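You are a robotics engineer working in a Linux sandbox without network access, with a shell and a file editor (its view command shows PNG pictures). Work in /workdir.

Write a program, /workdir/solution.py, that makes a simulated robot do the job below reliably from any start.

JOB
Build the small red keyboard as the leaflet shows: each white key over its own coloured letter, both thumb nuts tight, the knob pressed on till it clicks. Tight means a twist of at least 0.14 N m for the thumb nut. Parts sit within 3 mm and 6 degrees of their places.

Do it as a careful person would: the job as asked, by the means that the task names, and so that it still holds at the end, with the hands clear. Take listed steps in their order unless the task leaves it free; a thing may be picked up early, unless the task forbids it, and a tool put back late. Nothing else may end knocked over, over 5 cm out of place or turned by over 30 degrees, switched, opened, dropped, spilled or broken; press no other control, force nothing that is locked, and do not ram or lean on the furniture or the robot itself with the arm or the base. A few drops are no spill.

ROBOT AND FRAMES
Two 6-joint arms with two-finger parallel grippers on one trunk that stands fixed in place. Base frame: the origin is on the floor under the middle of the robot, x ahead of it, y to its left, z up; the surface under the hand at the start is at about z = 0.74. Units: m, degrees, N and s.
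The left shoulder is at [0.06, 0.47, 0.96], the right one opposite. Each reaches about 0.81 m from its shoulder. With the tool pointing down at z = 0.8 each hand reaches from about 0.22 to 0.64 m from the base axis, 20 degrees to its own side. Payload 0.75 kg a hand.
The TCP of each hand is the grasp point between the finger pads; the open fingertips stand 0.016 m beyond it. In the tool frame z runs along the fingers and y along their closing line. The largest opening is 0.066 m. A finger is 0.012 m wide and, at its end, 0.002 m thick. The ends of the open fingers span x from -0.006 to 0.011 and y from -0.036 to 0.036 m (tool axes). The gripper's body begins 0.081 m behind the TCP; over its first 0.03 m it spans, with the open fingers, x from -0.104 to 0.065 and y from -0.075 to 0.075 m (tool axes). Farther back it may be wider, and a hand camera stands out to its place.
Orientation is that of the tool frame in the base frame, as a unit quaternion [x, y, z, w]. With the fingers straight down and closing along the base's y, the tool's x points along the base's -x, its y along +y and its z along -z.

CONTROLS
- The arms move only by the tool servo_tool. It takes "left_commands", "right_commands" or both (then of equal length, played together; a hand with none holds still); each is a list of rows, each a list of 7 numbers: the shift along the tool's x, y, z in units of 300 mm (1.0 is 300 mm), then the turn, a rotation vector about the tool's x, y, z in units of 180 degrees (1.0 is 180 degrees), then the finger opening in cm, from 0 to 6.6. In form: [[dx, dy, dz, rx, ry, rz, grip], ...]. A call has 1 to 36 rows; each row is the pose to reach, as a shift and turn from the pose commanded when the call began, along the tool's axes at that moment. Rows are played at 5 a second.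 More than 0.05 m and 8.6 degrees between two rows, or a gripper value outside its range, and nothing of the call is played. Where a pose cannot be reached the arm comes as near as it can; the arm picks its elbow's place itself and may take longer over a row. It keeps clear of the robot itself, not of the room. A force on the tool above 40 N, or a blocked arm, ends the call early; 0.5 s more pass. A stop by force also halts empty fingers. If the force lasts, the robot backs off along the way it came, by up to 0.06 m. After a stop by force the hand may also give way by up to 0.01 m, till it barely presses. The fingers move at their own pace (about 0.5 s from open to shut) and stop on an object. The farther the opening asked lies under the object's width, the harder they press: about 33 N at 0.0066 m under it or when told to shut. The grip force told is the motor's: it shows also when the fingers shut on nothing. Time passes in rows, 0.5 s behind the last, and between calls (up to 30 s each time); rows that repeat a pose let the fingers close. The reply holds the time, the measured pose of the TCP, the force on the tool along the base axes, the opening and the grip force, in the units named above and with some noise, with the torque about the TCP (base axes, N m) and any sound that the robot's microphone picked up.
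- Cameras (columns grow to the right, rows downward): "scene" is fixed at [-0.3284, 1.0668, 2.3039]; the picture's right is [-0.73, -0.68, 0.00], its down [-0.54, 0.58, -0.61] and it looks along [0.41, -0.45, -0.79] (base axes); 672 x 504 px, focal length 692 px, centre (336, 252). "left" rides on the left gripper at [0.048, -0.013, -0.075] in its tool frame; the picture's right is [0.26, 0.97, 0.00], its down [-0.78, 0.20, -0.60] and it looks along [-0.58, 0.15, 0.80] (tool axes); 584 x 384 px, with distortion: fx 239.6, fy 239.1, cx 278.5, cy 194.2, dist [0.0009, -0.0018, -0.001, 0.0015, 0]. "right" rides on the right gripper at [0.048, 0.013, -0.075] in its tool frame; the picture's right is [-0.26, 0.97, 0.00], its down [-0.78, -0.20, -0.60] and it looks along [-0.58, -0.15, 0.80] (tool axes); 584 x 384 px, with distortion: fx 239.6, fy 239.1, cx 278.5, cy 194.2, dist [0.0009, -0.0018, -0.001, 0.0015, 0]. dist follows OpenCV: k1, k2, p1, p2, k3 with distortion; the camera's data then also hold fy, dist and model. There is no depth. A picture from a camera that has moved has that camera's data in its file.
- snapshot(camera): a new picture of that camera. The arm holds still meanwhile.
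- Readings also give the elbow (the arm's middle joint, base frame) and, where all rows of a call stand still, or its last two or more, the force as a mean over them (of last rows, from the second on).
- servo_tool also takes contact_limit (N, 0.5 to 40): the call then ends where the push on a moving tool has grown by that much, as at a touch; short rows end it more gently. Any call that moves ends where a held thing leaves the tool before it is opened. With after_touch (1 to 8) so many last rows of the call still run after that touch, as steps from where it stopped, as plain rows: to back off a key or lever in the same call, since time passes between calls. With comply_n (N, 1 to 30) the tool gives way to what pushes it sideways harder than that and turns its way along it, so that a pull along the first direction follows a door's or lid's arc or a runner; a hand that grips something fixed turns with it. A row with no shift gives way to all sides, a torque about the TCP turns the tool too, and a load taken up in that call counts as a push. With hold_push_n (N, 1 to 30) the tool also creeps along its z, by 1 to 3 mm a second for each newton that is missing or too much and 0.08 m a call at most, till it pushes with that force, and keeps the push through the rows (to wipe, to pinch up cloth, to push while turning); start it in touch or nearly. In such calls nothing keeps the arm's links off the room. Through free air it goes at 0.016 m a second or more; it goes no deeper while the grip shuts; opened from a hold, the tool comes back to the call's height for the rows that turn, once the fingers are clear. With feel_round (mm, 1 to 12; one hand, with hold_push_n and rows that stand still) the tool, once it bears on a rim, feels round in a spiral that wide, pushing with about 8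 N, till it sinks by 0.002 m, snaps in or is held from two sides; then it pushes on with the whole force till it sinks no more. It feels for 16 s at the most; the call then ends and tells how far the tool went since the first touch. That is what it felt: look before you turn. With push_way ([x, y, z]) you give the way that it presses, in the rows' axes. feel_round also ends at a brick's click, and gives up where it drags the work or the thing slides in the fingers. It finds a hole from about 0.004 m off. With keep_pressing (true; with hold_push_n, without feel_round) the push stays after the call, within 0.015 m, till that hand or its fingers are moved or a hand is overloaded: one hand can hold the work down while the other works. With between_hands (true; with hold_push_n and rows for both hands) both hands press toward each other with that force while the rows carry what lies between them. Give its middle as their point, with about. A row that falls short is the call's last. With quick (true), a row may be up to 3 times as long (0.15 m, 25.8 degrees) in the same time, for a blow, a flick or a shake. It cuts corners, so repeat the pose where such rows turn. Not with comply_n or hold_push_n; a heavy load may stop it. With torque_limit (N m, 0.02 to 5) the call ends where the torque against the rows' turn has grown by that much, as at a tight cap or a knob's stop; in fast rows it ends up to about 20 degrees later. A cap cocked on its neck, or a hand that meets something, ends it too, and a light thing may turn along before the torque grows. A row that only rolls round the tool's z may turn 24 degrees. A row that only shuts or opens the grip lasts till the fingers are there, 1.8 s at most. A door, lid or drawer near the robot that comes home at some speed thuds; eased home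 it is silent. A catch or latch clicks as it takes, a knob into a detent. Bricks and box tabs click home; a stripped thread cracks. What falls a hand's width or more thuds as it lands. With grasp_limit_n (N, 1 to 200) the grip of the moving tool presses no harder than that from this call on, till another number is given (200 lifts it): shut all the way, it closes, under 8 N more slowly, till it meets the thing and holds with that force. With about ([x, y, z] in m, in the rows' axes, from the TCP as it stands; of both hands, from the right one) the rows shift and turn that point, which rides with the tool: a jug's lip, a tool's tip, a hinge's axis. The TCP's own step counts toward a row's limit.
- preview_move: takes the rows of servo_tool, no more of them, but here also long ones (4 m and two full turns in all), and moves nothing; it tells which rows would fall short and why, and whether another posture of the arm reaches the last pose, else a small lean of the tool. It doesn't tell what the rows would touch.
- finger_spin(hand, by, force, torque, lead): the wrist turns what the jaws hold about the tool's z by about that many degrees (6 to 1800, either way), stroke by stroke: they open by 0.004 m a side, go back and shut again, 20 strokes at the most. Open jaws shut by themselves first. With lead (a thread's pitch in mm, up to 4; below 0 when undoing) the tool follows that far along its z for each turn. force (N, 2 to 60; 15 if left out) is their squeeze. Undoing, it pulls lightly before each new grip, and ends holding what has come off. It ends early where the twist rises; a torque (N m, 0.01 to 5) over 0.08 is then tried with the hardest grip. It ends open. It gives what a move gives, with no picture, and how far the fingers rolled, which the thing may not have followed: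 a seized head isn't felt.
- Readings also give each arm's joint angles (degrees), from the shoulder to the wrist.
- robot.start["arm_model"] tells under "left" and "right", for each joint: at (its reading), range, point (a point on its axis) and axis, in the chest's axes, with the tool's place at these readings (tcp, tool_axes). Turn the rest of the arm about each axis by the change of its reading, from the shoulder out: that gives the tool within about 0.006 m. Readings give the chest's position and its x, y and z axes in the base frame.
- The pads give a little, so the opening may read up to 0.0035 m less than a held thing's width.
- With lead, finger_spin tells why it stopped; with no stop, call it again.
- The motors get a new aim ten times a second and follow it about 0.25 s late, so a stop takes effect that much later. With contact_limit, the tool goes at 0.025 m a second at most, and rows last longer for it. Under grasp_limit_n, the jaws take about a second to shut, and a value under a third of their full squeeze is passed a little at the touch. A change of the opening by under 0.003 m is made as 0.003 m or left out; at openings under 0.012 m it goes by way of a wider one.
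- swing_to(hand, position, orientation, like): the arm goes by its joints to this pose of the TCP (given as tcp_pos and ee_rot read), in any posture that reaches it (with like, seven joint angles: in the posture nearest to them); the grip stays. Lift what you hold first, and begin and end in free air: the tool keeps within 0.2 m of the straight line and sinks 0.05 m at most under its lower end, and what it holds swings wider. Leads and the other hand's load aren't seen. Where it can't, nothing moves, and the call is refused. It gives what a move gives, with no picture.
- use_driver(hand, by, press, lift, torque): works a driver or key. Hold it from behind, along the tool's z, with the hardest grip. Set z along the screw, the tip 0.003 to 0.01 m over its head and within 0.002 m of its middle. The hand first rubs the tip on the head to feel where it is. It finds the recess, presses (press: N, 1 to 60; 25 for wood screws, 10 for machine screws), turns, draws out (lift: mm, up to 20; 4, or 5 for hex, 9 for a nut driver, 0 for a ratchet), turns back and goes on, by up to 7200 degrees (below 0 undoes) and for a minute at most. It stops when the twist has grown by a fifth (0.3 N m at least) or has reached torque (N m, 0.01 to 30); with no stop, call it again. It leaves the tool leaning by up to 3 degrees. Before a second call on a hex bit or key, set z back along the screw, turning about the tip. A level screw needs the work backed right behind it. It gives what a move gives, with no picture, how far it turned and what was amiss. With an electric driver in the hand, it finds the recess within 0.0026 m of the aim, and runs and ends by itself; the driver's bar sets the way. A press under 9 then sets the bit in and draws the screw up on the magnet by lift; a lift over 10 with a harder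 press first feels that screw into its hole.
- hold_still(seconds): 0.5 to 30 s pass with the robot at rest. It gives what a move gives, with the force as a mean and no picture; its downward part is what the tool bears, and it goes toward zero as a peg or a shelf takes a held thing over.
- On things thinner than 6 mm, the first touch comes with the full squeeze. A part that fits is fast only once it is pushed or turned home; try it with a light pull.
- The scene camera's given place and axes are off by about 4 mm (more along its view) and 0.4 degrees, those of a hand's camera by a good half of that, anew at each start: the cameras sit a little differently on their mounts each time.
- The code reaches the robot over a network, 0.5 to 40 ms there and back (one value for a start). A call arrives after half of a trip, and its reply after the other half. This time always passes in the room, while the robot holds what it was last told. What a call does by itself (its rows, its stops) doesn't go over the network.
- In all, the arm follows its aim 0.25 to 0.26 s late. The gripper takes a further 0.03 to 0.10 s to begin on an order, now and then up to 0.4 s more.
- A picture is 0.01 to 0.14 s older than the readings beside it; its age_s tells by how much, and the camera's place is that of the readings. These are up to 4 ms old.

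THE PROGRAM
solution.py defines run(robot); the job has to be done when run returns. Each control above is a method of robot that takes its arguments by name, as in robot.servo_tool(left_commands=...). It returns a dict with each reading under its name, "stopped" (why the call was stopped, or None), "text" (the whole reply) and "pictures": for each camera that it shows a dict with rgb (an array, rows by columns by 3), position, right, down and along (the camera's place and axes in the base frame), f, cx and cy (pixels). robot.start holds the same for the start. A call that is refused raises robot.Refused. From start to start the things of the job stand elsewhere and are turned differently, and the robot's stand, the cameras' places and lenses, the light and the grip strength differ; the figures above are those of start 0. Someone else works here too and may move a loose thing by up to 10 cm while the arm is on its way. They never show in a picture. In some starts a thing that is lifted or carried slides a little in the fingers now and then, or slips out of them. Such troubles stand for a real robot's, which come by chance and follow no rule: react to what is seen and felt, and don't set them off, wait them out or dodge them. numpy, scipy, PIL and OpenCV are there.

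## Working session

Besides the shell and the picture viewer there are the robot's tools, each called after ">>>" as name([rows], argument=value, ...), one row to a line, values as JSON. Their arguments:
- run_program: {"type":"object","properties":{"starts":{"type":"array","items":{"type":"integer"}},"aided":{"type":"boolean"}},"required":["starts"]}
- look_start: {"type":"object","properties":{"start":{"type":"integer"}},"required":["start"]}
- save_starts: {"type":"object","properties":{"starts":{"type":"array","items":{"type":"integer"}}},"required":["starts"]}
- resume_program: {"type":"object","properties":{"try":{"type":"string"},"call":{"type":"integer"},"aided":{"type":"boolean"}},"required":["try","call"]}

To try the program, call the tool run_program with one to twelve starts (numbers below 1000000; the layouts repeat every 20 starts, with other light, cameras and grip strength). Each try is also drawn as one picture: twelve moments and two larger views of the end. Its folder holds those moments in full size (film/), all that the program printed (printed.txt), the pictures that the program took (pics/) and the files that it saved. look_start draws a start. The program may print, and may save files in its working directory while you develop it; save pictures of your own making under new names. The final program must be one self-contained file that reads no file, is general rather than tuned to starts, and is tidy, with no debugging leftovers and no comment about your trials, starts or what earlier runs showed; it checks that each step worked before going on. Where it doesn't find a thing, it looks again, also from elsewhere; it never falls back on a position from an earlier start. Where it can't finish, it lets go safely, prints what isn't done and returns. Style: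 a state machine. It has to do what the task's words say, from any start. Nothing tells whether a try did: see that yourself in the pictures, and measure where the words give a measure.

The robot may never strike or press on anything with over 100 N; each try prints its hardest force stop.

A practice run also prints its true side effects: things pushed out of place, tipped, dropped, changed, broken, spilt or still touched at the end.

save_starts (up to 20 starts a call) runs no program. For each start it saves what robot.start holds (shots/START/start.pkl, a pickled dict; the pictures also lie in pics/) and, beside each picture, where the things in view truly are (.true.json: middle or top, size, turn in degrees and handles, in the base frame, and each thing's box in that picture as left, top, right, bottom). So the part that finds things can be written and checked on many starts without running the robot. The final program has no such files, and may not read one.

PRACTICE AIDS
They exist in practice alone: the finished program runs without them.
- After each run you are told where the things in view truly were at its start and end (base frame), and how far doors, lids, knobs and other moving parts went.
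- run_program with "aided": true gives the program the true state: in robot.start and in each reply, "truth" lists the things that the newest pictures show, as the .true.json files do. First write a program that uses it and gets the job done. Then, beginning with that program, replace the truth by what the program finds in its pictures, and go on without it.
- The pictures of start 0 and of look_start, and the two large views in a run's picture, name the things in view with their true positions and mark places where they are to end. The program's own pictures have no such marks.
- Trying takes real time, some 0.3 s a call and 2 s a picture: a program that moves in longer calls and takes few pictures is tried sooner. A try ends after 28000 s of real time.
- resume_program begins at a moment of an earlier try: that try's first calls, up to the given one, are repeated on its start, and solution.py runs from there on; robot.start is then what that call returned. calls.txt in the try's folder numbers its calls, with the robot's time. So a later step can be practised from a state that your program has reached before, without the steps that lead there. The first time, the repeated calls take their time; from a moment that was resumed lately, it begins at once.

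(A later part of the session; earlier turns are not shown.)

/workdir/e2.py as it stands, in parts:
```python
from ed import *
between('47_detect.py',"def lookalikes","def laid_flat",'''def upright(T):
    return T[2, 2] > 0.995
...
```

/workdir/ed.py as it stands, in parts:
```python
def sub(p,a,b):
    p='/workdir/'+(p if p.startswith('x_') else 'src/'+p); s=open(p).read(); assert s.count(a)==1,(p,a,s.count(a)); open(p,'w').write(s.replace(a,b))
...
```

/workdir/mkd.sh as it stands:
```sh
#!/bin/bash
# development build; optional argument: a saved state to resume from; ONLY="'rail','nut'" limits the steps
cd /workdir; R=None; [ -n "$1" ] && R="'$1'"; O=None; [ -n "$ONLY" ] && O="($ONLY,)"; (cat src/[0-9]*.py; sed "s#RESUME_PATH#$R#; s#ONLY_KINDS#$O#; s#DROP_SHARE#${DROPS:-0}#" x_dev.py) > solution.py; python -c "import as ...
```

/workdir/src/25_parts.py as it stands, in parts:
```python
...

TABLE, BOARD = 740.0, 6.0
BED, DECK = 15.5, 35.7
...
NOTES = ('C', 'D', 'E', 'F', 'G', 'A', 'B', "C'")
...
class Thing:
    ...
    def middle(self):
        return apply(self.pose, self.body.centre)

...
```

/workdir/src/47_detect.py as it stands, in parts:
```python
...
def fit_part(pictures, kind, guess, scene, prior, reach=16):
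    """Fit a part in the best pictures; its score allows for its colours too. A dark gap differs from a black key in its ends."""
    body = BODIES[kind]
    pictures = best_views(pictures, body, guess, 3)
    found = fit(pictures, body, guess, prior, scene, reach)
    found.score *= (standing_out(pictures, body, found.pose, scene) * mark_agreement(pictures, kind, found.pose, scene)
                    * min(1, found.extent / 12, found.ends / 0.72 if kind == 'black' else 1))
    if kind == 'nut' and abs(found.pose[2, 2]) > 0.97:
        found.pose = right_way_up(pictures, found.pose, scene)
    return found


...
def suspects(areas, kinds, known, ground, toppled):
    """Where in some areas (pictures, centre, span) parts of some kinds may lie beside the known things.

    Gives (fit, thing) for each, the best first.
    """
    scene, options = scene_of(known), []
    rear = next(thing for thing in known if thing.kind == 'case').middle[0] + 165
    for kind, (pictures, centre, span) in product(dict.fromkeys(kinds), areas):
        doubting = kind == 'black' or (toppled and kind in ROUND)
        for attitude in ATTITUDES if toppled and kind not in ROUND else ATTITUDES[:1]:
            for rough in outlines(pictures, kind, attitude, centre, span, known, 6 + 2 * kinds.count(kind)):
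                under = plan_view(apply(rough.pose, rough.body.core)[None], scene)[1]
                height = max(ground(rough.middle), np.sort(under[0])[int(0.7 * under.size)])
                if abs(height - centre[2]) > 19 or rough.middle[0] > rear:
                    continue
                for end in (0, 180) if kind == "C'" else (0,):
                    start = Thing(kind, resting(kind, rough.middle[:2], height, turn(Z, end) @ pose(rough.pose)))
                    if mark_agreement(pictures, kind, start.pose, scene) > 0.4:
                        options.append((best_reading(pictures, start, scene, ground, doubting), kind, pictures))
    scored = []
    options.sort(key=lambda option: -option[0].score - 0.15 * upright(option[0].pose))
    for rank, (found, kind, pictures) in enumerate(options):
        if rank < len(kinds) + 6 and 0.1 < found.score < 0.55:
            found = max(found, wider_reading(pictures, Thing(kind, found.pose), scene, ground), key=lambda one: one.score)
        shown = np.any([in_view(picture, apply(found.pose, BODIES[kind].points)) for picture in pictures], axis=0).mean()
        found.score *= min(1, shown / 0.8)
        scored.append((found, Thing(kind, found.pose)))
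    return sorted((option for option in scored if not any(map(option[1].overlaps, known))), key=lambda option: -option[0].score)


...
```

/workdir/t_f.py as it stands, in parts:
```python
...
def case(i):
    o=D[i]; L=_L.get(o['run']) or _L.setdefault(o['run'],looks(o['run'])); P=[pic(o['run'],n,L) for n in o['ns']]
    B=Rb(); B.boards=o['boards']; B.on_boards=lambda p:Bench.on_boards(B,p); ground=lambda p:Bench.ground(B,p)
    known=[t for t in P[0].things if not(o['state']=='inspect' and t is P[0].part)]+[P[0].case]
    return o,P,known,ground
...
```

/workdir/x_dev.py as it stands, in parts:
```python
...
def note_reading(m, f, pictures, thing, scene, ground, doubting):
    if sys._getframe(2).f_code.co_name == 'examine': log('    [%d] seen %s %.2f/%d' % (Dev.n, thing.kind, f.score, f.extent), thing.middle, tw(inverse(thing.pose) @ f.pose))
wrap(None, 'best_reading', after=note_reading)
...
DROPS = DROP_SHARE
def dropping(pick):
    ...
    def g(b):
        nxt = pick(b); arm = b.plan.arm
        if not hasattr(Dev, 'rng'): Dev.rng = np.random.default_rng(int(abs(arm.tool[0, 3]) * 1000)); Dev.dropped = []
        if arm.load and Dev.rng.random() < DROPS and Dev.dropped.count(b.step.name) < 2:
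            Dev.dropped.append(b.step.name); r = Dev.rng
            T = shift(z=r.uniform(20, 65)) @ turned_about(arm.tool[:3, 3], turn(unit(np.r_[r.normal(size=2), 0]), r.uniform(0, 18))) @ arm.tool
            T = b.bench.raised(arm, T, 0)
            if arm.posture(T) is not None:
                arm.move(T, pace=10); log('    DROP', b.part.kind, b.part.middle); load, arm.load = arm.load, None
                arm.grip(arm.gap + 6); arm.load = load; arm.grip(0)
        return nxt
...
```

```bash
cd /workdir; python - <<'E'
from ed import *
sub('47_detect.py',"""    rear = next(thing for thing in known if thing.kind == 'case').middle[0] + 165
""","""    case = next(thing for thing in known if thing.kind == 'case')
""")
sub('47_detect.py',"rough.middle[0] > rear:","abs(rough.middle[0] - case.middle[0]) > TABLE_DEPTH / 2:")
sub('25_parts.py',"TABLE, BOARD = 740.0, 6.0","TABLE, TABLE_DEPTH, BOARD = 740.0, 330.0, 6.0")
sub('47_detect.py',"found.ends / 0.72","found.ends / 0.7")
sub('x_dev.py',"Dev.rng.random() < DROPS and","Dev.rng.random() < DROPS * (0.35 if b.part.kind in NOTES else 1) and")
sub('x_dev.py',"if sys._getframe(2).f_code.co_name == 'examine':","if sys._getframe(2).f_code.co_name == 'read':")
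E
DROPS=0.42 ./mkd.sh; rm -rf src_035; cp -r src src_035
```

```text
(no output)
```

>>> run_program(starts=[29,32,28,36,22,38,39,25,24,26,31,20], aided=true)

```text
start 29: the program ran to its end; ended at 2847 s after 1390 calls; force stops 0; side effects: kb nut1 on the floor; picture: runs/035_start29/film.png
truly, at the start (base frame, m): small keyboard case middle [0.47, 0.335, 0.77], turned -88.0 degrees; piano key middle [0.485, 0.68, 0.756], turned -89.0 degrees; piano key middle [0.471, 0.056, 0.756], turned -92.0 degrees; piano key middle [0.487, 0.516, 0.756], turned -89.0 degrees; piano key middle [0.42, -0.113, 0.756], turned -71.0 degrees; piano key middle [0.484, 0.762, 0.756], turned -89.0 degrees; piano key middle [0.475, 0.154, 0.756], turned -92.0 degrees; piano key middle [0.486, 0.598, 0.756], turned -89.0 degrees; wide piano key middle [0.513, 0.007, 0.756], turned 91.0 degrees; piano key middle [0.485, 0.721, 0.762], turned -89.0 degrees; piano key middle [0.486, 0.639, 0.762], turned -89.0 degrees; piano key middle [0.487, 0.557, 0.762], turned -89.0 degrees; piano key middle [0.473, 0.105, 0.762], turned -92.0 degrees; piano key middle [0.467, -0.043, 0.762], turned -92.0 degrees; key rail middle [0.375, 0.694, 0.753], turned -91.0 degrees; thumb nut middle [0.401, 0.114, 0.752], turned -36.0 degrees
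truly, at the end (base frame, m): small keyboard case middle [0.47, 0.336, 0.77], turned -88.0 degrees; piano key middle [0.446, 0.418, 0.766], turned -88.0 degrees; piano key middle [0.447, 0.394, 0.766], turned -88.0 degrees; piano key middle [0.448, 0.371, 0.766], turned -88.0 degrees; piano key middle [0.449, 0.347, 0.766], turned -88.0 degrees; piano key middle [0.45, 0.324, 0.766], turned -88.0 degrees; piano key middle [0.451, 0.3, 0.766], turned -88.0 degrees; piano key middle [0.452, 0.277, 0.766], turned -88.0 degrees; wide piano key middle [0.453, 0.254, 0.766], turned -88.0 degrees; piano key middle [0.472, 0.41, 0.772], turned -88.0 degrees; piano key middle [0.472, 0.38, 0.772], turned -88.0 degrees; piano key middle [0.475, 0.339, 0.772], turned -87.0 degrees; piano key middle [0.476, 0.313, 0.772], turned -87.0 degrees; piano key middle [0.477, 0.287, 0.772], turned -88.0 degrees; key rail middle [0.506, 0.338, 0.783], turned 92.0 degrees; thumb nut middle [0.501, 0.446, 0.797], turned 118.0 degrees
sim 2847 calls 1390 real 6459 cpu 665 left 2 troubles 10

start 32: the program ran to its end; ended at 2678 s after 1205 calls; force stops 0; side effects: none; picture: runs/035_start32/film.png
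truly, at the start (base frame, m): small keyboard case middle [0.41, 0.29, 0.77], turned -91.0 degrees; piano key middle [0.428, 0.616, 0.756], turned -90.0 degrees; piano key middle [0.429, 0.01, 0.756], turned -89.0 degrees; piano key middle [0.428, 0.452, 0.756], turned -90.0 degrees; piano key middle [0.491, -0.16, 0.756], turned -112.0 degrees; piano key middle [0.421, 0.736, 0.755], turned 43.0 degrees; piano key middle [0.459, 0.111, 0.756], turned 105.0 degrees; piano key middle [0.428, 0.534, 0.756], turned -90.0 degrees; wide piano key middle [0.429, -0.04, 0.756], turned -89.0 degrees; piano key middle [0.428, 0.657, 0.762], turned -90.0 degrees; piano key middle [0.479, 0.568, 0.762], turned 96.0 degrees; piano key middle [0.428, 0.493, 0.762], turned -90.0 degrees; piano key middle [0.493, 0.052, 0.762], turned 104.0 degrees; piano key middle [0.482, -0.092, 0.762], turned -101.0 degrees; key rail middle [0.318, 0.727, 0.753], turned 91.0 degrees; thumb nut middle [0.294, -0.026, 0.75], turned 92.0 degrees
truly, at the end (base frame, m): small keyboard case middle [0.411, 0.291, 0.77], turned -91.0 degrees; piano key middle [0.393, 0.373, 0.766], turned -91.0 degrees; piano key middle [0.392, 0.35, 0.766], turned -91.0 degrees; piano key middle [0.392, 0.327, 0.766], turned -91.0 degrees; piano key middle [0.391, 0.303, 0.766], turned -91.0 degrees; piano key middle [0.391, 0.279, 0.766], turned -91.0 degrees; piano key middle [0.39, 0.256, 0.766], turned -91.0 degrees; piano key middle [0.389, 0.233, 0.766], turned -91.0 degrees; wide piano key middle [0.389, 0.209, 0.766], turned -91.0 degrees; piano key middle [0.417, 0.364, 0.772], turned -91.0 degrees; piano key middle [0.417, 0.335, 0.772], turned -91.0 degrees; piano key middle [0.416, 0.294, 0.772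], turned -91.0 degrees; piano key middle [0.416, 0.267, 0.772], turned -91.0 degrees; piano key middle [0.415, 0.241, 0.772], turned -91.0 degrees; key rail middle [0.447, 0.289, 0.783], turned -92.0 degrees; thumb nut middle [0.45, 0.398, 0.797], turned -6.0 degrees
sim 2678 calls 1205 real 6196 cpu 503 left 3 troubles 22

start 28: the program ran to its end; ended at 3146 s after 1471 calls; force stops 0; side effects: none; picture: runs/035_start28/film.png
truly, at the start (base frame, m): small keyboard case middle [0.37, 0.186, 0.77], turned -94.0 degrees; piano key middle [0.425, 0.536, 0.756], turned -84.0 degrees; piano key middle [0.444, -0.082, 0.756], turned -89.0 degrees; piano key middle [0.442, 0.373, 0.756], turned -84.0 degrees; piano key middle [0.473, -0.269, 0.751], turned -71.0 degrees; piano key middle [0.417, 0.618, 0.756], turned -84.0 degrees; piano key middle [0.38, 0.013, 0.756], turned -94.0 degrees; piano key middle [0.434, 0.455, 0.756], turned -84.0 degrees; wide piano key middle [0.311, -0.179, 0.755], turned 10.0 degrees; piano key middle [0.421, 0.577, 0.762], turned -84.0 degrees; piano key middle [0.429, 0.496, 0.762], turned -84.0 degrees; piano key middle [0.438, 0.414, 0.762], turned -84.0 degrees; piano key middle [0.444, -0.033, 0.762], turned -89.0 degrees; piano key middle [0.446, -0.181, 0.762], turned -89.0 degrees; key rail middle [0.302, 0.532, 0.753], turned 98.0 degrees; thumb nut middle [0.323, -0.037, 0.752], turned -178.0 degrees
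truly, at the end (base frame, m): small keyboard case middle [0.369, 0.186, 0.77], turned -94.0 degrees; piano key middle [0.355, 0.27, 0.766], turned -94.0 degrees; piano key middle [0.353, 0.246, 0.766], turned -94.0 degrees; piano key middle [0.352, 0.223, 0.766], turned -94.0 degrees; piano key middle [0.35, 0.199, 0.766], turned -94.0 degrees; piano key middle [0.349, 0.176, 0.766], turned -94.0 degrees; piano key middle [0.347, 0.153, 0.766], turned -94.0 degrees; piano key middle [0.346, 0.129, 0.766], turned -94.0 degrees; wide piano key middle [0.344, 0.105, 0.766], turned -94.0 degrees; piano key middle [0.379, 0.259, 0.772], turned -94.0 degrees; piano key middle [0.375, 0.189, 0.772], turned -94.0 degrees; piano key middle [0.378, 0.23, 0.772], turned -94.0 degrees; piano key middle [0.373, 0.163, 0.772], turned -94.0 degrees; piano key middle [0.371, 0.137, 0.772], turned -94.0 degrees; key rail middle [0.406, 0.184, 0.783], turned -94.0 degrees; thumb nut middle [0.413, 0.292, 0.797], turned -30.0 degrees
sim 3146 calls 1471 real 7029 cpu 653 left 0 troubles 11

start 36: the program ran to its end; ended at 2384 s after 1174 calls; force stops 0; side effects: none; picture: runs/035_start36/film.png
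truly, at the start (base frame, m): small keyboard case middle [0.43, 0.284, 0.77], turned -87.0 degrees; piano key middle [0.476, 0.623, 0.756], turned -92.0 degrees; piano key middle [0.469, 0.013, 0.756], turned -89.0 degrees; piano key middle [0.469, 0.459, 0.756], turned -92.0 degrees; piano key middle [0.455, -0.16, 0.756], turned 64.0 degrees; piano key middle [0.469, 0.736, 0.755], turned 69.0 degrees; piano key middle [0.467, 0.112, 0.756], turned -89.0 degrees; piano key middle [0.472, 0.541, 0.756], turned -92.0 degrees; wide piano key middle [0.47, -0.036, 0.756], turned -89.0 degrees; piano key middle [0.477, 0.664, 0.762], turned -92.0 degrees; piano key middle [0.474, 0.582, 0.762], turned -92.0 degrees; piano key middle [0.471, 0.5, 0.762], turned -92.0 degrees; piano key middle [0.527, 0.06, 0.762], turned -101.0 degrees; piano key middle [0.472, -0.085, 0.762], turned -89.0 degrees; key rail middle [0.352, 0.643, 0.753], turned -90.0 degrees; thumb nut middle [0.369, 0.12, 0.752], turned -71.0 degrees
truly, at the end (base frame, m): small keyboard case middle [0.43, 0.285, 0.77], turned -86.0 degrees; piano key middle [0.404, 0.366, 0.766], turned -86.0 degrees; piano key middle [0.406, 0.342, 0.766], turned -86.0 degrees; piano key middle [0.408, 0.319, 0.766], turned -86.0 degrees; piano key middle [0.409, 0.295, 0.766], turned -86.0 degrees; piano key middle [0.41, 0.272, 0.766], turned -86.0 degrees; piano key middle [0.412, 0.249, 0.766], turned -86.0 degrees; piano key middle [0.414, 0.225, 0.766], turned -87.0 degrees; wide piano key middle [0.415, 0.202, 0.766], turned -86.0 degrees; piano key middle [0.43, 0.358, 0.772], turned -86.0 degrees; piano key middle [0.432, 0.33, 0.772], turned -86.0 degrees; piano key middle [0.434, 0.288, 0.772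], turned -86.0 degrees; piano key middle [0.436, 0.262, 0.772], turned -86.0 degrees; piano key middle [0.438, 0.235, 0.772], turned -86.0 degrees; key rail middle [0.466, 0.287, 0.783], turned 94.0 degrees; thumb nut middle [0.459, 0.395, 0.797], turned 53.0 degrees
sim 2384 calls 1174 real 6008 cpu 434 left 0 troubles 8

start 22: the program ran to its end; ended at 3161 s after 1522 calls; force stops 0; side effects: none; picture: runs/035_start22/film.png
truly, at the start (base frame, m): small keyboard case middle [0.439, 0.226, 0.77], turned -85.0 degrees; piano key middle [0.486, 0.57, 0.756], turned -98.0 degrees; piano key middle [0.485, -0.045, 0.756], turned -92.0 degrees; piano key middle [0.463, 0.408, 0.756], turned -98.0 degrees; piano key middle [0.483, -0.22, 0.756], turned -129.0 degrees; piano key middle [0.497, 0.651, 0.756], turned -98.0 degrees; piano key middle [0.489, 0.053, 0.756], turned -92.0 degrees; piano key middle [0.475, 0.489, 0.756], turned -98.0 degrees; wide piano key middle [0.483, -0.094, 0.756], turned -92.0 degrees; piano key middle [0.492, 0.611, 0.762], turned -98.0 degrees; piano key middle [0.48, 0.529, 0.762], turned -98.0 degrees; piano key middle [0.469, 0.448, 0.762], turned -98.0 degrees; piano key middle [0.487, 0.004, 0.762], turned -92.0 degrees; piano key middle [0.481, -0.143, 0.762], turned -92.0 degrees; key rail middle [0.365, 0.609, 0.753], turned 82.0 degrees; thumb nut middle [0.37, 0.015, 0.752], turned 120.0 degrees
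truly, at the end (base frame, m): small keyboard case middle [0.438, 0.227, 0.77], turned -85.0 degrees; piano key middle [0.412, 0.307, 0.766], turned -85.0 degrees; piano key middle [0.413, 0.283, 0.766], turned -85.0 degrees; piano key middle [0.415, 0.26, 0.766], turned -85.0 degrees; piano key middle [0.417, 0.237, 0.766], turned -85.0 degrees; piano key middle [0.419, 0.213, 0.766], turned -85.0 degrees; piano key middle [0.421, 0.19, 0.766], turned -85.0 degrees; piano key middle [0.423, 0.167, 0.766], turned -85.0 degrees; wide piano key middle [0.425, 0.143, 0.766], turned -85.0 degrees; piano key middle [0.437, 0.3, 0.772], turned -85.0 degrees; piano key middle [0.44, 0.271, 0.772], turned -85.0 degrees; piano key middle [0.443, 0.23, 0.772], turned -85.0 degrees; piano key middle [0.445, 0.203, 0.772], turned -85.0 degrees; piano key middle [0.447, 0.178, 0.772], turned -85.0 degrees; key rail middle [0.475, 0.229, 0.783], turned -85.0 degrees; thumb nut middle [0.465, 0.337, 0.797], turned -114.0 degrees
sim 3160 calls 1522 real 7376 cpu 563 left 0 troubles 10

start 38: the program ran to its end; ended at 3980 s after 1922 calls; force stops 0; side effects: none; picture: runs/035_start38/film.png
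truly, at the start (base frame, m): small keyboard case middle [0.462, 0.185, 0.77], turned -94.0 degrees; piano key middle [0.473, 0.545, 0.756], turned -91.0 degrees; piano key middle [0.476, -0.098, 0.756], turned -97.0 degrees; piano key middle [0.47, 0.381, 0.756], turned -91.0 degrees; piano key middle [0.394, -0.254, 0.756], turned -79.0 degrees; piano key middle [0.475, 0.627, 0.756], turned -91.0 degrees; piano key middle [0.523, -0.005, 0.756], turned -106.0 degrees; piano key middle [0.472, 0.463, 0.756], turned -91.0 degrees; wide piano key middle [0.47, -0.147, 0.756], turned -97.0 degrees; piano key middle [0.474, 0.586, 0.762], turned -91.0 degrees; piano key middle [0.472, 0.504, 0.762], turned -91.0 degrees; piano key middle [0.471, 0.422, 0.762], turned -91.0 degrees; piano key middle [0.359, -0.059, 0.762], turned -11.0 degrees; piano key middle [0.465, -0.196, 0.762], turned -97.0 degrees; key rail middle [0.36, 0.547, 0.753], turned -87.0 degrees; thumb nut middle [0.37, -0.136, 0.752], turned -111.0 degrees
truly, at the end (base frame, m): small keyboard case middle [0.46, 0.186, 0.77], turned -95.0 degrees; piano key middle [0.447, 0.27, 0.766], turned -95.0 degrees; piano key middle [0.445, 0.246, 0.766], turned -95.0 degrees; piano key middle [0.443, 0.222, 0.766], turned -94.0 degrees; piano key middle [0.441, 0.199, 0.766], turned -95.0 degrees; piano key middle [0.439, 0.176, 0.766], turned -94.0 degrees; piano key middle [0.438, 0.152, 0.766], turned -94.0 degrees; piano key middle [0.436, 0.129, 0.766], turned -95.0 degrees; wide piano key middle [0.434, 0.105, 0.766], turned -94.0 degrees; piano key middle [0.471, 0.259, 0.772], turned -95.0 degrees; piano key middle [0.469, 0.23, 0.772], turned -95.0 degrees; piano key middle [0.466, 0.188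, 0.772], turned -94.0 degrees; piano key middle [0.464, 0.162, 0.772], turned -95.0 degrees; piano key middle [0.462, 0.136, 0.772], turned -95.0 degrees; key rail middle [0.497, 0.183, 0.783], turned 86.0 degrees; thumb nut middle [0.505, 0.29, 0.797], turned -35.0 degrees
sim 3980 calls 1922 real 8443 cpu 829 left 0 troubles 20

start 39: the program ran to its end; ended at 2825 s after 1363 calls; force stops 0; side effects: none; picture: runs/035_start39/film.png
truly, at the start (base frame, m): small keyboard case middle [0.411, 0.278, 0.77], turned -92.0 degrees; piano key middle [0.42, 0.615, 0.756], turned -90.0 degrees; piano key middle [0.416, 0.003, 0.756], turned -96.0 degrees; piano key middle [0.42, 0.451, 0.756], turned -90.0 degrees; piano key middle [0.337, -0.162, 0.756], turned -100.0 degrees; piano key middle [0.413, 0.737, 0.755], turned 38.0 degrees; piano key middle [0.426, 0.101, 0.756], turned -96.0 degrees; piano key middle [0.42, 0.533, 0.756], turned -90.0 degrees; wide piano key middle [0.448, -0.048, 0.756], turned 90.0 degrees; piano key middle [0.42, 0.656, 0.762], turned -90.0 degrees; piano key middle [0.42, 0.574, 0.762], turned -90.0 degrees; piano key middle [0.42, 0.492, 0.762], turned -90.0 degrees; piano key middle [0.421, 0.052, 0.762], turned -96.0 degrees; piano key middle [0.472, -0.158, 0.762], turned -116.0 degrees; key rail middle [0.309, 0.574, 0.753], turned -90.0 degrees; thumb nut middle [0.307, 0.022, 0.752], turned -150.0 degrees
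truly, at the end (base frame, m): small keyboard case middle [0.41, 0.278, 0.77], turned -92.0 degrees; piano key middle [0.393, 0.362, 0.766], turned -93.0 degrees; piano key middle [0.392, 0.338, 0.766], turned -93.0 degrees; piano key middle [0.391, 0.315, 0.766], turned -92.0 degrees; piano key middle [0.39, 0.291, 0.766], turned -93.0 degrees; piano key middle [0.389, 0.268, 0.766], turned -93.0 degrees; piano key middle [0.388, 0.244, 0.766], turned -92.0 degrees; piano key middle [0.387, 0.221, 0.766], turned -93.0 degrees; wide piano key middle [0.386, 0.197, 0.766], turned -92.0 degrees; piano key middle [0.418, 0.351, 0.772], turned -92.0 degrees; piano key middle [0.416, 0.323, 0.772], turned -92.0 degrees; piano key middle [0.415, 0.281, 0.772], turned -92.0 degrees; piano key middle [0.414, 0.255, 0.772], turned -93.0 degrees; piano key middle [0.412, 0.229, 0.772], turned -92.0 degrees; key rail middle [0.446, 0.277, 0.783], turned 88.0 degrees; thumb nut middle [0.451, 0.385, 0.797], turned -8.0 degrees
sim 2825 calls 1363 real 6616 cpu 553 left 0 troubles 12

start 25: the program ran to its end; ended at 3997 s after 1965 calls; force stops 0; side effects: none; picture: runs/035_start25/film.png
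truly, at the start (base frame, m): small keyboard case middle [0.456, 0.133, 0.77], turned -92.0 degrees; piano key middle [0.455, 0.464, 0.756], turned -87.0 degrees; piano key middle [0.459, -0.138, 0.756], turned -95.0 degrees; piano key middle [0.465, 0.301, 0.756], turned -87.0 degrees; piano key middle [0.369, -0.291, 0.756], turned -104.0 degrees; piano key middle [0.45, 0.546, 0.756], turned -87.0 degrees; piano key middle [0.467, -0.04, 0.756], turned -95.0 degrees; piano key middle [0.46, 0.383, 0.756], turned -87.0 degrees; wide piano key middle [0.455, -0.187, 0.756], turned -95.0 degrees; piano key middle [0.453, 0.505, 0.762], turned -87.0 degrees; piano key middle [0.458, 0.423, 0.762], turned -87.0 degrees; piano key middle [0.463, 0.342, 0.762], turned -87.0 degrees; piano key middle [0.502, -0.083, 0.762], turned -97.0 degrees; piano key middle [0.485, -0.239, 0.762], turned -75.0 degrees; key rail middle [0.347, 0.417, 0.753], turned -87.0 degrees; thumb nut middle [0.341, -0.07, 0.752], turned -79.0 degrees
truly, at the end (base frame, m): small keyboard case middle [0.428, 0.138, 0.77], turned -91.0 degrees; piano key middle [0.41, 0.221, 0.766], turned -91.0 degrees; piano key middle [0.409, 0.198, 0.766], turned -91.0 degrees; piano key middle [0.409, 0.174, 0.766], turned -91.0 degrees; piano key middle [0.409, 0.15, 0.766], turned -91.0 degrees; piano key middle [0.408, 0.127, 0.766], turned -91.0 degrees; piano key middle [0.408, 0.104, 0.766], turned -91.0 degrees; piano key middle [0.408, 0.08, 0.766], turned -91.0 degrees; wide piano key middle [0.407, 0.056, 0.766], turned -91.0 degrees; piano key middle [0.435, 0.211, 0.772], turned -91.0 degrees; piano key middle [0.434, 0.183, 0.772], turned -91.0 degrees; piano key middle [0.433, 0.141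, 0.772], turned -91.0 degrees; piano key middle [0.433, 0.115, 0.772], turned -91.0 degrees; piano key middle [0.433, 0.089, 0.772], turned -91.0 degrees; key rail middle [0.465, 0.137, 0.783], turned -91.0 degrees; thumb nut middle [0.466, 0.246, 0.797], turned 8.0 degrees
sim 3997 calls 1965 real 8276 cpu 670 left 1 troubles 28

start 24: the program ran to its end; ended at 2664 s after 1338 calls; force stops 0; side effects: none; picture: runs/035_start24/film.png
truly, at the start (base frame, m): small keyboard case middle [0.445, 0.234, 0.77], turned -86.0 degrees; piano key middle [0.447, 0.586, 0.756], turned -86.0 degrees; piano key middle [0.486, -0.056, 0.756], turned -89.0 degrees; piano key middle [0.459, 0.423, 0.756], turned -86.0 degrees; piano key middle [0.487, -0.204, 0.756], turned -89.0 degrees; piano key middle [0.441, 0.668, 0.756], turned -86.0 degrees; piano key middle [0.484, 0.042, 0.756], turned -89.0 degrees; piano key middle [0.453, 0.505, 0.756], turned -86.0 degrees; wide piano key middle [0.486, -0.106, 0.756], turned -89.0 degrees; piano key middle [0.444, 0.627, 0.762], turned -86.0 degrees; piano key middle [0.45, 0.545, 0.762], turned -86.0 degrees; piano key middle [0.456, 0.464, 0.762], turned -86.0 degrees; piano key middle [0.507, -0.013, 0.762], turned -91.0 degrees; piano key middle [0.487, -0.155, 0.762], turned -89.0 degrees; key rail middle [0.339, 0.537, 0.753], turned -86.0 degrees; thumb nut middle [0.377, -0.01, 0.752], turned 160.0 degrees
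truly, at the end (base frame, m): small keyboard case middle [0.445, 0.234, 0.77], turned -86.0 degrees; piano key middle [0.42, 0.315, 0.766], turned -87.0 degrees; piano key middle [0.421, 0.291, 0.766], turned -86.0 degrees; piano key middle [0.423, 0.268, 0.766], turned -86.0 degrees; piano key middle [0.424, 0.245, 0.766], turned -86.0 degrees; piano key middle [0.426, 0.221, 0.766], turned -86.0 degrees; piano key middle [0.427, 0.198, 0.766], turned -86.0 degrees; piano key middle [0.429, 0.174, 0.766], turned -86.0 degrees; wide piano key middle [0.43, 0.151, 0.766], turned -86.0 degrees; piano key middle [0.445, 0.307, 0.772], turned -86.0 degrees; piano key middle [0.447, 0.279, 0.772], turned -86.0 degrees; piano key middle [0.449, 0.237, 0.772], turned -86.0 degrees; piano key middle [0.451, 0.211, 0.772], turned -86.0 degrees; piano key middle [0.453, 0.185, 0.772], turned -86.0 degrees; key rail middle [0.481, 0.236, 0.783], turned 94.0 degrees; thumb nut middle [0.474, 0.344, 0.797], turned -78.0 degrees
sim 2664 calls 1338 real 6379 cpu 440 left 0 troubles 8

start 26: the program ran to its end; ended at 2753 s after 1330 calls; force stops 0; side effects: none; picture: runs/035_start26/film.png
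truly, at the start (base frame, m): small keyboard case middle [0.393, 0.271, 0.77], turned -92.0 degrees; piano key middle [0.406, 0.613, 0.756], turned -89.0 degrees; piano key middle [0.423, 0.005, 0.756], turned -92.0 degrees; piano key middle [0.41, 0.449, 0.756], turned -89.0 degrees; piano key middle [0.316, -0.163, 0.756], turned 153.0 degrees; piano key middle [0.4, 0.727, 0.754], turned 98.0 degrees; piano key middle [0.427, 0.103, 0.756], turned -92.0 degrees; piano key middle [0.408, 0.531, 0.756], turned -89.0 degrees; wide piano key middle [0.421, -0.045, 0.756], turned -92.0 degrees; piano key middle [0.405, 0.654, 0.762], turned -89.0 degrees; piano key middle [0.407, 0.572, 0.762], turned -89.0 degrees; piano key middle [0.409, 0.49, 0.762], turned -89.0 degrees; piano key middle [0.494, 0.055, 0.762], turned 66.0 degrees; piano key middle [0.419, -0.094, 0.762], turned -92.0 degrees; key rail middle [0.296, 0.57, 0.753], turned -89.0 degrees; thumb nut middle [0.319, 0.053, 0.752], turned -43.0 degrees
truly, at the end (base frame, m): small keyboard case middle [0.392, 0.271, 0.77], turned -92.0 degrees; piano key middle [0.375, 0.354, 0.766], turned -92.0 degrees; piano key middle [0.375, 0.33, 0.766], turned -92.0 degrees; piano key middle [0.374, 0.307, 0.766], turned -92.0 degrees; piano key middle [0.373, 0.283, 0.766], turned -92.0 degrees; piano key middle [0.372, 0.26, 0.766], turned -92.0 degrees; piano key middle [0.372, 0.236, 0.766], turned -92.0 degrees; piano key middle [0.371, 0.213, 0.766], turned -92.0 degrees; wide piano key middle [0.37, 0.189, 0.766], turned -92.0 degrees; piano key middle [0.399, 0.344, 0.772], turned -92.0 degrees; piano key middle [0.399, 0.315, 0.772], turned -92.0 degrees; piano key middle [0.398, 0.274, 0.772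], turned -92.0 degrees; piano key middle [0.397, 0.247, 0.772], turned -92.0 degrees; piano key middle [0.396, 0.221, 0.772], turned -92.0 degrees; key rail middle [0.429, 0.27, 0.783], turned 88.0 degrees; thumb nut middle [0.426, 0.162, 0.797], turned -76.0 degrees
sim 2753 calls 1330 real 6570 cpu 509 left 0 troubles 12

start 31: the program ran to its end; ended at 2512 s after 1239 calls; force stops 0; side effects: none; picture: runs/035_start31/film.png
truly, at the start (base frame, m): small keyboard case middle [0.419, 0.27, 0.77], turned -91.0 degrees; piano key middle [0.412, 0.606, 0.756], turned -95.0 degrees; piano key middle [0.428, 0.01, 0.756], turned -90.0 degrees; piano key middle [0.399, 0.443, 0.756], turned -95.0 degrees; piano key middle [0.354, -0.17, 0.755], turned 118.0 degrees; piano key middle [0.419, 0.688, 0.756], turned -95.0 degrees; piano key middle [0.428, 0.108, 0.756], turned -90.0 degrees; piano key middle [0.405, 0.525, 0.756], turned -95.0 degrees; wide piano key middle [0.428, -0.04, 0.756], turned -90.0 degrees; piano key middle [0.415, 0.647, 0.762], turned -95.0 degrees; piano key middle [0.441, 0.568, 0.762], turned -93.0 degrees; piano key middle [0.402, 0.484, 0.762], turned -95.0 degrees; piano key middle [0.491, 0.068, 0.762], turned -96.0 degrees; piano key middle [0.466, -0.101, 0.762], turned -91.0 degrees; key rail middle [0.298, 0.574, 0.753], turned -95.0 degrees; thumb nut middle [0.407, 0.06, 0.752], turned -9.0 degrees
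truly, at the end (base frame, m): small keyboard case middle [0.419, 0.27, 0.77], turned -91.0 degrees; piano key middle [0.402, 0.353, 0.766], turned -91.0 degrees; piano key middle [0.401, 0.329, 0.766], turned -91.0 degrees; piano key middle [0.4, 0.306, 0.766], turned -91.0 degrees; piano key middle [0.4, 0.282, 0.766], turned -91.0 degrees; piano key middle [0.399, 0.259, 0.766], turned -91.0 degrees; piano key middle [0.398, 0.235, 0.766], turned -91.0 degrees; piano key middle [0.398, 0.212, 0.766], turned -91.0 degrees; wide piano key middle [0.398, 0.188, 0.766], turned -91.0 degrees; piano key middle [0.426, 0.343, 0.772], turned -91.0 degrees; piano key middle [0.426, 0.314, 0.772], turned -92.0 degrees; piano key middle [0.424, 0.273, 0.772], turned -91.0 degrees; piano key middle [0.424, 0.246, 0.772], turned -91.0 degrees; piano key middle [0.423, 0.22, 0.772], turned -91.0 degrees; key rail middle [0.456, 0.269, 0.783], turned 89.0 degrees; thumb nut middle [0.458, 0.377, 0.797], turned 109.0 degrees
sim 2512 calls 1239 real 5890 cpu 511 left 2 troubles 19

start 20: the program ran to its end; ended at 2822 s after 1347 calls; force stops 0; side effects: none; picture: runs/035_start20/film.png
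truly, at the start (base frame, m): small keyboard case middle [0.418, 0.274, 0.77], turned -93.0 degrees; piano key middle [0.481, 0.628, 0.756], turned -94.0 degrees; piano key middle [0.481, -0.016, 0.756], turned -92.0 degrees; piano key middle [0.47, 0.464, 0.756], turned -94.0 degrees; piano key middle [0.512, -0.158, 0.756], turned -98.0 degrees; piano key middle [0.49, 0.728, 0.756], turned 72.0 degrees; piano key middle [0.483, 0.083, 0.756], turned -92.0 degrees; piano key middle [0.476, 0.546, 0.756], turned -94.0 degrees; wide piano key middle [0.479, -0.065, 0.756], turned -92.0 degrees; piano key middle [0.484, 0.669, 0.762], turned -94.0 degrees; piano key middle [0.478, 0.587, 0.762], turned -94.0 degrees; piano key middle [0.473, 0.505, 0.762], turned -94.0 degrees; piano key middle [0.482, 0.033, 0.762], turned -92.0 degrees; piano key middle [0.362, -0.1, 0.762], turned 31.0 degrees; key rail middle [0.368, 0.594, 0.753], turned -94.0 degrees; thumb nut middle [0.556, 0.045, 0.752], turned -141.0 degrees
truly, at the end (base frame, m): small keyboard case middle [0.418, 0.274, 0.77], turned -93.0 degrees; piano key middle [0.403, 0.358, 0.766], turned -93.0 degrees; piano key middle [0.402, 0.334, 0.766], turned -93.0 degrees; piano key middle [0.4, 0.31, 0.766], turned -93.0 degrees; piano key middle [0.399, 0.287, 0.766], turned -93.0 degrees; piano key middle [0.398, 0.264, 0.766], turned -93.0 degrees; piano key middle [0.397, 0.24, 0.766], turned -93.0 degrees; piano key middle [0.395, 0.217, 0.766], turned -93.0 degrees; wide piano key middle [0.394, 0.193, 0.766], turned -93.0 degrees; piano key middle [0.427, 0.347, 0.772], turned -93.0 degrees; piano key middle [0.426, 0.318, 0.772], turned -93.0 degrees; piano key middle [0.423, 0.277, 0.772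], turned -93.0 degrees; piano key middle [0.422, 0.25, 0.772], turned -93.0 degrees; piano key middle [0.42, 0.224, 0.772], turned -93.0 degrees; key rail middle [0.455, 0.271, 0.783], turned 87.0 degrees; thumb nut middle [0.449, 0.164, 0.797], turned 24.0 degrees
sim 2822 calls 1347 real 6672 cpu 619 left 0 troubles 13
```

```bash
cd /workdir; cat src/[0-9]*.py > solution.py; wc solution.py src/*.py; for s in 32 31 25; do echo == $s; grep '!!!\|DROP' runs/035_start$s/dev.txt | cut -c1-170; done
```

```text
  2133  12706 107151 solution.py
   109    316   2807 src/10_geometry.py
   127    821   6509 src/20_shapes.py
    98    498   4014 src/25_parts.py
   183   1247  10204 src/40_vision.py
   108    741   5629 src/45_search.py
   245   1646  13323 src/47_detect.py
   259   1459  12671 src/50_arm.py
    45    267   2553 src/55_calibration.py
   249   1529  13079 src/60_bench.py
   239   1782  14207 src/70_planner.py
   471   2400  22155 src/80_builder.py
  4266  25412 214302 total
== 32
    DROP F [331.6 -22.7 821.6]
!!! 234 pick: the part has slipped from the fingers
    DROP F [327.  -28.4 807.8]
!!! 265 pick: the part has slipped from the fingers
!!! 483 insert: the part has not found its way in
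!!! 525 insert: the part has not found its way in
!!! 566 insert: the part has not found its way in
    DROP black [496.4  49.4 800.3]
!!! 601 pick: the part has slipped from the fingers
    DROP black [384.2  -0.9 828.1]
!!! 693 pick: the part has slipped from the fingers
!!! 785 insert: the part has not found its way in
    DROP nut [292.3 -23.8 811. ]
!!! 912 pick: the part has slipped from the fingers
!!! 941 pick: the part lies the other way up
!!! 955 pick: the part lies the other way up
!!! 966 pick: the part lies the other way up
!!! 978 pick: the right arm was stopped: out of reach
!!! 994 pick: the part lies the other way up
!!! 1003 pick: the part lies the other way up
!!! 1015 pick: the right arm was stopped: out of reach
!!! 1030 pick: the part lies the other way up
!!! 1041 pick: the part lies the other way up
!!! 1053 pick: the right arm was stopped: out of reach
!!! 1069 pick: the part lies the other way up
!!! 1143 run_down: the nut does not come to a stop
!!! 1204 run_down: the nut does not come to a stop
!!! 1205 Not done: left thumb nut, right thumb nut, knob
== 31
    DROP G [419.6 688.4 814.8]
!!! 269 pick: the part has slipped from the fingers
    DROP black [448.2 560.9 830.6]
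!!! 499 pick: the part has slipped from the fingers
    DROP black [448.1 551.6 825.8]
!!! 552 pick: the part has slipped from the fingers
    DROP rail [302.7 565.7 785.9]
!!! 789 pick: the part has slipped from the fingers
    DROP rail [302.5 563.1 847.7]
!!! 821 pick: the part has slipped from the fingers
    DROP nut [367.6  51.4 832.5]
!!! 986 pick: the part has slipped from the fingers
    DROP nut [376.4  13.9 802.8]
!!! 1029 pick: the part has slipped from the fingers
!!! 1063 pick: the part lies the other way up
!!! 1078 pick: the part lies the other way up
!!! 1092 pick: the part lies the other way up
!!! 1108 pick: the part lies the other way up
!!! 1124 pick: the part lies the other way up
!!! 1140 pick: the part lies the other way up
!!! 1156 pick: the part lies the other way up
!!! 1172 pick: the part lies the other way up
!!! 1188 pick: the part lies the other way up
!!! 1204 pick: the part lies the other way up
!!! 1220 pick: the part lies the other way up
!!! 1236 pick: the part lies the other way up
!!! 1239 Not done: right thumb nut, knob
== 25
!!! 307 pick: the part has slipped from the fingers
!!! 443 align: the hand does not come to rest where it should
    DROP C' [ 458.5 -185.9  812.6]
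!!! 482 pick: the part has slipped from the fingers
    DROP black [450.6 430.8 824.6]
!!! 625 pick: the part has slipped from the fingers
    DROP black [463.8 435.9 845.5]
!!! 660 pick: the part has slipped from the fingers
    DROP black [502.6 -72.5 830.3]
!!! 828 pick: the part has slipped from the fingers
    DROP black [376.  -16.1 831.4]
!!! 935 pick: the part has slipped from the fingers
!!! 975 insert: the part has not found its way in
    DROP rail [341.  421.8 811.9]
!!! 1077 pick: the part has slipped from the fingers
    DROP nut [ 359.2 -164.   817.4]
!!! 1277 pick: the part has slipped from the fingers
!!! 1306 pick: the part lies the other way up
    DROP nut [ 378.5 -119.4  801.4]
!!! 1364 pick: the part has slipped from the fingers
!!! 1448 inspect: the left arm was stopped: out of reach
!!! 1449 recover: the left arm was stopped: out of reach
!!! 1450 recover: the left arm was stopped: out of reach
!!! 1519 run_down: the fingers do not come to rest round the nut
!!! 1607 tighten: the fingers do not come to rest round the nut
!!! 1740 press: the knob has not clicked
!!! 1760 press: the knob has not clicked
!!! 1776 press: the knob has not clicked
!!! 1792 press: the knob has not clicked
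    DROP knob [360.1 -22.1 830.6]
!!! 1825 pick: the part has slipped from the fingers
    DROP knob [361.  -20.7 814.9]
!!! 1865 pick: the part has slipped from the fingers
!!! 1899 align: the part does not sit in the fingers as it should
!!! 1904 align: the part does not sit in the fingers as it should
!!! 1909 align: the part does not sit in the fingers as it should
!!! 1914 align: the part does not sit in the fingers as it should
!!! 1953 press: the knob has not clicked
!!! 1965 Not done: knob
```

```bash
cd /workdir; cat show.sh; cat mkd.sh; cat dev.py
```

```text
#!/bin/bash
# show.sh RUN from to : dev.txt lines between two call numbers
awk -v a=$2 -v b=$3 '{n=-1} /^[0-9]+ /{n=$1} /^!!! /{n=$2} n>=0{c=n} c>=a&&c<=b' runs/$1/dev.txt | cut -c1-190
#!/bin/bash
# development build; optional argument: a saved state to resume from; ONLY="'rail','nut'" limits the steps
cd /workdir; R=None; [ -n "$1" ] && R="'$1'"; O=None; [ -n "$ONLY" ] && O="($ONLY,)"; (cat src/[0-9]*.py; sed "s#RESUME_PATH#$R#; s#ONLY_KINDS#$O#; s#DROP_SHARE#${DROPS:-0}#" x_dev.py) > solution.py; python -c "import ast;ast.parse(open('solution.py').read())"; python -m pyflakes solution.py 2>/dev/null | head
import glob,pickle,sys,time,json
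_src=''.join(open(f).read() for f in sorted(glob.glob('/workdir/src/[0-9]*.py')))
open('/workdir/lib.py','w').write(_src)
from lib import *
np.set_printoptions(precision=2, suppress=True, linewidth=170)
from mont import mont
def read_camera(p): return pose(Rotation.from_matrix(np.array([p['right'],p['down'],p['along']]).T).as_matrix(),np.array(p['position'])*1000)
def read_tool(r,side): return pose(Rotation.from_quat(r[side+'_ee_rot']).as_matrix(),np.array(r[side+'_tcp_pos'])*1000)
def mm(T): T=T.copy(); T[:3,3]*=1000; return T
def tw(T): t=to_twist(T); return np.r_[t[:3],np.degrees(t[3:])]
def draw(pic,things,others=(),s=2,gamma=0.75,box=None,label=None):
    im=cv2.resize(((np.clip(pic.rgb[...,::-1],0,255)/255)**gamma*255).astype('u1'),None,fx=s,fy=s,interpolation=cv2.INTER_CUBIC)
    for i,(b,T) in enumerate(things):
        e=Edges(pic,b,T,list(things[:i])+list(things[i+1:])+list(others),3)
        if not len(e.points): continue
        m,sure=attraction(e.places,e.strengths,0.8)
        for p,su in zip(e.pixels,sure):
            cv2.circle(im,tuple(int(round(x*16)) for x in (p+.5)*s-.5),int(8*s**.5),(0,255,0) if su>0.5 else (0,0,255),-1,cv2.LINE_AA,4)
    if pic.size[1]==384: im=np.ascontiguousarray(im[::-1,::-1])
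    if box: im=np.ascontiguousarray(im[int(box[1]*s):int(box[3]*s),int(box[0]*s):int(box[2]*s)])
    if label is not None: cv2.putText(im,str(label),(5,20),0,0.6,(0,255,255),2)
    return im
def sheet(ims,name='v/a.png',cols=2): mont(ims,'/workdir/'+name,1,cols,rot=False)
def param_fit(make,par,items,iters=8,sig=2.0,verbose=True):
    """items: dicts with pics, T, prior, others, key. make(par,key)->Body. Joint fit of par and poses."""
    par=dict(par); names=list(par); p0=np.array([par[n] for n in names]); keys={it['key'] for it in items}
    for k in range(iters):
        B={key:make(par,key) for key in keys}; dB={}
        for key in keys:
            d=[]
            for n in names:
                b=make({**par,n:par[n]+1e-4},key)
                d.append((b.points-B[key].points)/1e-4 if b.points.shape==B[key].points.shape else 0*B[key].points)
            dB[key]=np.array(d)
        H=np.eye(len(names))/sig**2; g=-(np.array([par[n] for n in names])-p0)/sig**2; sp=max(0.8,2.0*0.7**k); back=[]; sc=[]
        for it in items:
            it.setdefault('anchor',it['T']); A=np.zeros((6+len(names),)*2); b=np.zeros(6+len(names)); fo=ex=1e-9
            for pic in it['pics']:
                e=Edges(pic,B[it['key']],it['T'],it.get('others',()),np.ceil(2*sp+1))
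                if not len(e.points): continue
                m,su=attraction(e.places,e.strengths,sp); J=e.jacobian(it['T']); J=np.c_[J,np.einsum('nj,pnj->np',J[:,:3],dB[it['key']][:,e.index])]
                w=e.weight*su/0.7**2; A+=J.T@(J*w[:,None]); b+=J.T@(w*m); fo+=e.weight@su; ex+=e.weight.sum()
            A[:6,:6]+=it['prior']; b[:6]-=it['prior']@to_twist(inverse(it['anchor'])@it['T']); Ai=np.linalg.inv(A[:6,:6])
            H+=A[6:,6:]-A[6:,:6]@Ai@A[:6,6:]; g+=b[6:]-A[6:,:6]@Ai@b[:6]; back.append((Ai,A[:6,6:],b[:6])); it['score']=fo/ex
        d=np.linalg.solve(H,g)*1.3
        for n,x in zip(names,d): par[n]+=x
        for it,(Ai,A,b) in zip(items,back): it['T']=it['T']@from_twist(Ai@(b-A@d))
    sd=np.sqrt(np.diag(np.linalg.inv(H)))
    if verbose: print(' '.join('%s=%.2f(%.2f)'%(n,par[n],s) for n,s in zip(names,sd))); print('scores',np.array([it['score'] for it in items]))
    return par
def finger_blocks(gap,m=2.5):
    out=[]
    for sg in (1,-1):
        y=lambda a,b:sorted((sg*(gap/2+a),sg*(gap/2+b)))
        out.append(Piece(rectangle(-17-m,25+m,*y(2,27+m),-58),rectangle(3-m,12+m,*y(-m,2+m),16+m),'finger',edges=None))
        out.append(Piece(rectangle(-17-m,34,*y(3.5,27+m),-58),rectangle(0,31,*y(1.5,27+m),-38),'finger',edges=None))
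        out.append(Piece(rectangle(-20,25,*y(4,27+m),-90),rectangle(-17-m,25,*y(4,27+m),-58),'finger',edges=None))
    return Body(out)
import os
class Rb: pass
def load(run):
    log=pickle.load(open(f'/workdir/runs/{run}/log.pkl','rb')); f=f'/workdir/runs/{run}/data.pkl'
    return log,(pickle.load(open(f,'rb')) if os.path.exists(f) else None)
def picture_of(log,d):
    data=list(log[d['i']][2]['pictures'].values())[0]
    p=Picture(data,d['camera'],[(finger_body(d['gap']),d['tool'])]); p.tool=d['tool']; return p
sys.modules['<run_path>']=sys.modules['lib']
def survey(run):
    log,D=load(run); B=pickle.load(open(glob.glob(f'/workdir/runs/{run}/state_*.pkl')[0],'rb'))['B']
    P=[picture_of(log,d) for d in D if d['tag']=='survey']
    for p,d in zip(P,D): p.side=d['side']
    return log,B,P
def bgr(c,gamma=.75): return ((np.clip(c[...,::-1],0,255)/255)**gamma*255).astype('u1')
def _set(s, d): s.__dict__.update(d); s.rgb = d['rgb'].astype('f4')
Picture.__setstate__=_set
def state(run,k=-1): return pickle.load(open(sorted(glob.glob(f'/workdir/runs/{run}/state_*.pkl'),key=lambda f:int(f.split('_')[-1][:-4]))[k],'rb'))
def looks(run): return {d['n']:d for d in pickle.load(open(f'/workdir/runs/{run}/looks.pkl','rb'))}
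def calls(run): return {c[0]:c for c in pickle.load(open(f'/workdir/runs/{run}/calls.pkl','rb'))}
def pic(run,n,L=None):
    L=L or looks(run); d=L[n]; fs=sorted(glob.glob(f'/workdir/runs/{run}/pics/*.png'),key=lambda f:int(os.path.basename(f).split('_')[0])); f=fs[list(L).index(n)-len(L)][:-4]; j=json.load(open(f+'.json')); j['rgb']=cv2.imread(f+'.png')[...,::-1]
    p=Picture(j,d['camera'],[(finger_body(d['gap']),d['tool'])]); p.tool=d['tool']; p.d=d; p.case=Thing('case',d['case']); p.things=[Thing(k,T) for k,T,s in d['things']]
    for t,(k,T,s) in zip(p.things,d['things']): t.seat=inverse(d['case'])@T if s else None
    p.part=d['part'] and min([t for t in p.things if t.kind==d['part'][0]] or [Thing(*d['part'])],key=lambda t:np.linalg.norm(t.pose-d['part'][1])); return p
def raw_pic(run,n,L):
    fs=sorted(glob.glob(f'/workdir/runs/{run}/pics/*.png'),key=lambda f:int(os.path.basename(f).split('_')[0])); f=fs[list(L).index(n)-len(L)][:-4]; j=json.load(open(f+'.json')); j['rgb']=cv2.imread(f+'.png')[...,::-1]; return j
def fake_bench(start):
    r=Rb(); r.start=pickle.load(open(f'/workdir/shots/{start}/start.pkl','rb')); return Bench(r),r
def survey_of(run):
    """bench after the survey, its areas, and the true parts"""
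    L=looks(run); C=calls(run); b,_=state(run,1); B=b.bench; areas=[]
    for arm,side in zip(B.arms,(-1,1)):
        ns=[n for n in L if L[n]['state']=='survey' and L[n]['side']==arm.side]; P=[pic(run,n,L) for n in ns]
        for p,n in zip(P,ns):
            arm.read(C[n-1][4]); p.joints=arm.joints; p.fingers=finger_body(arm.gap); p.n=n; arm.placed(p)
        areas.append((P,apply(B.case.pose,(320*side,0,BOARD)),220))
    true={}
    for n in L:
        if L[n]['state']=='survey':
            for t in C[n][4].get('truth',[]): true[tuple(np.round(np.array(t['centre'])*100))]=t
    return B,areas,list(true.values())
```

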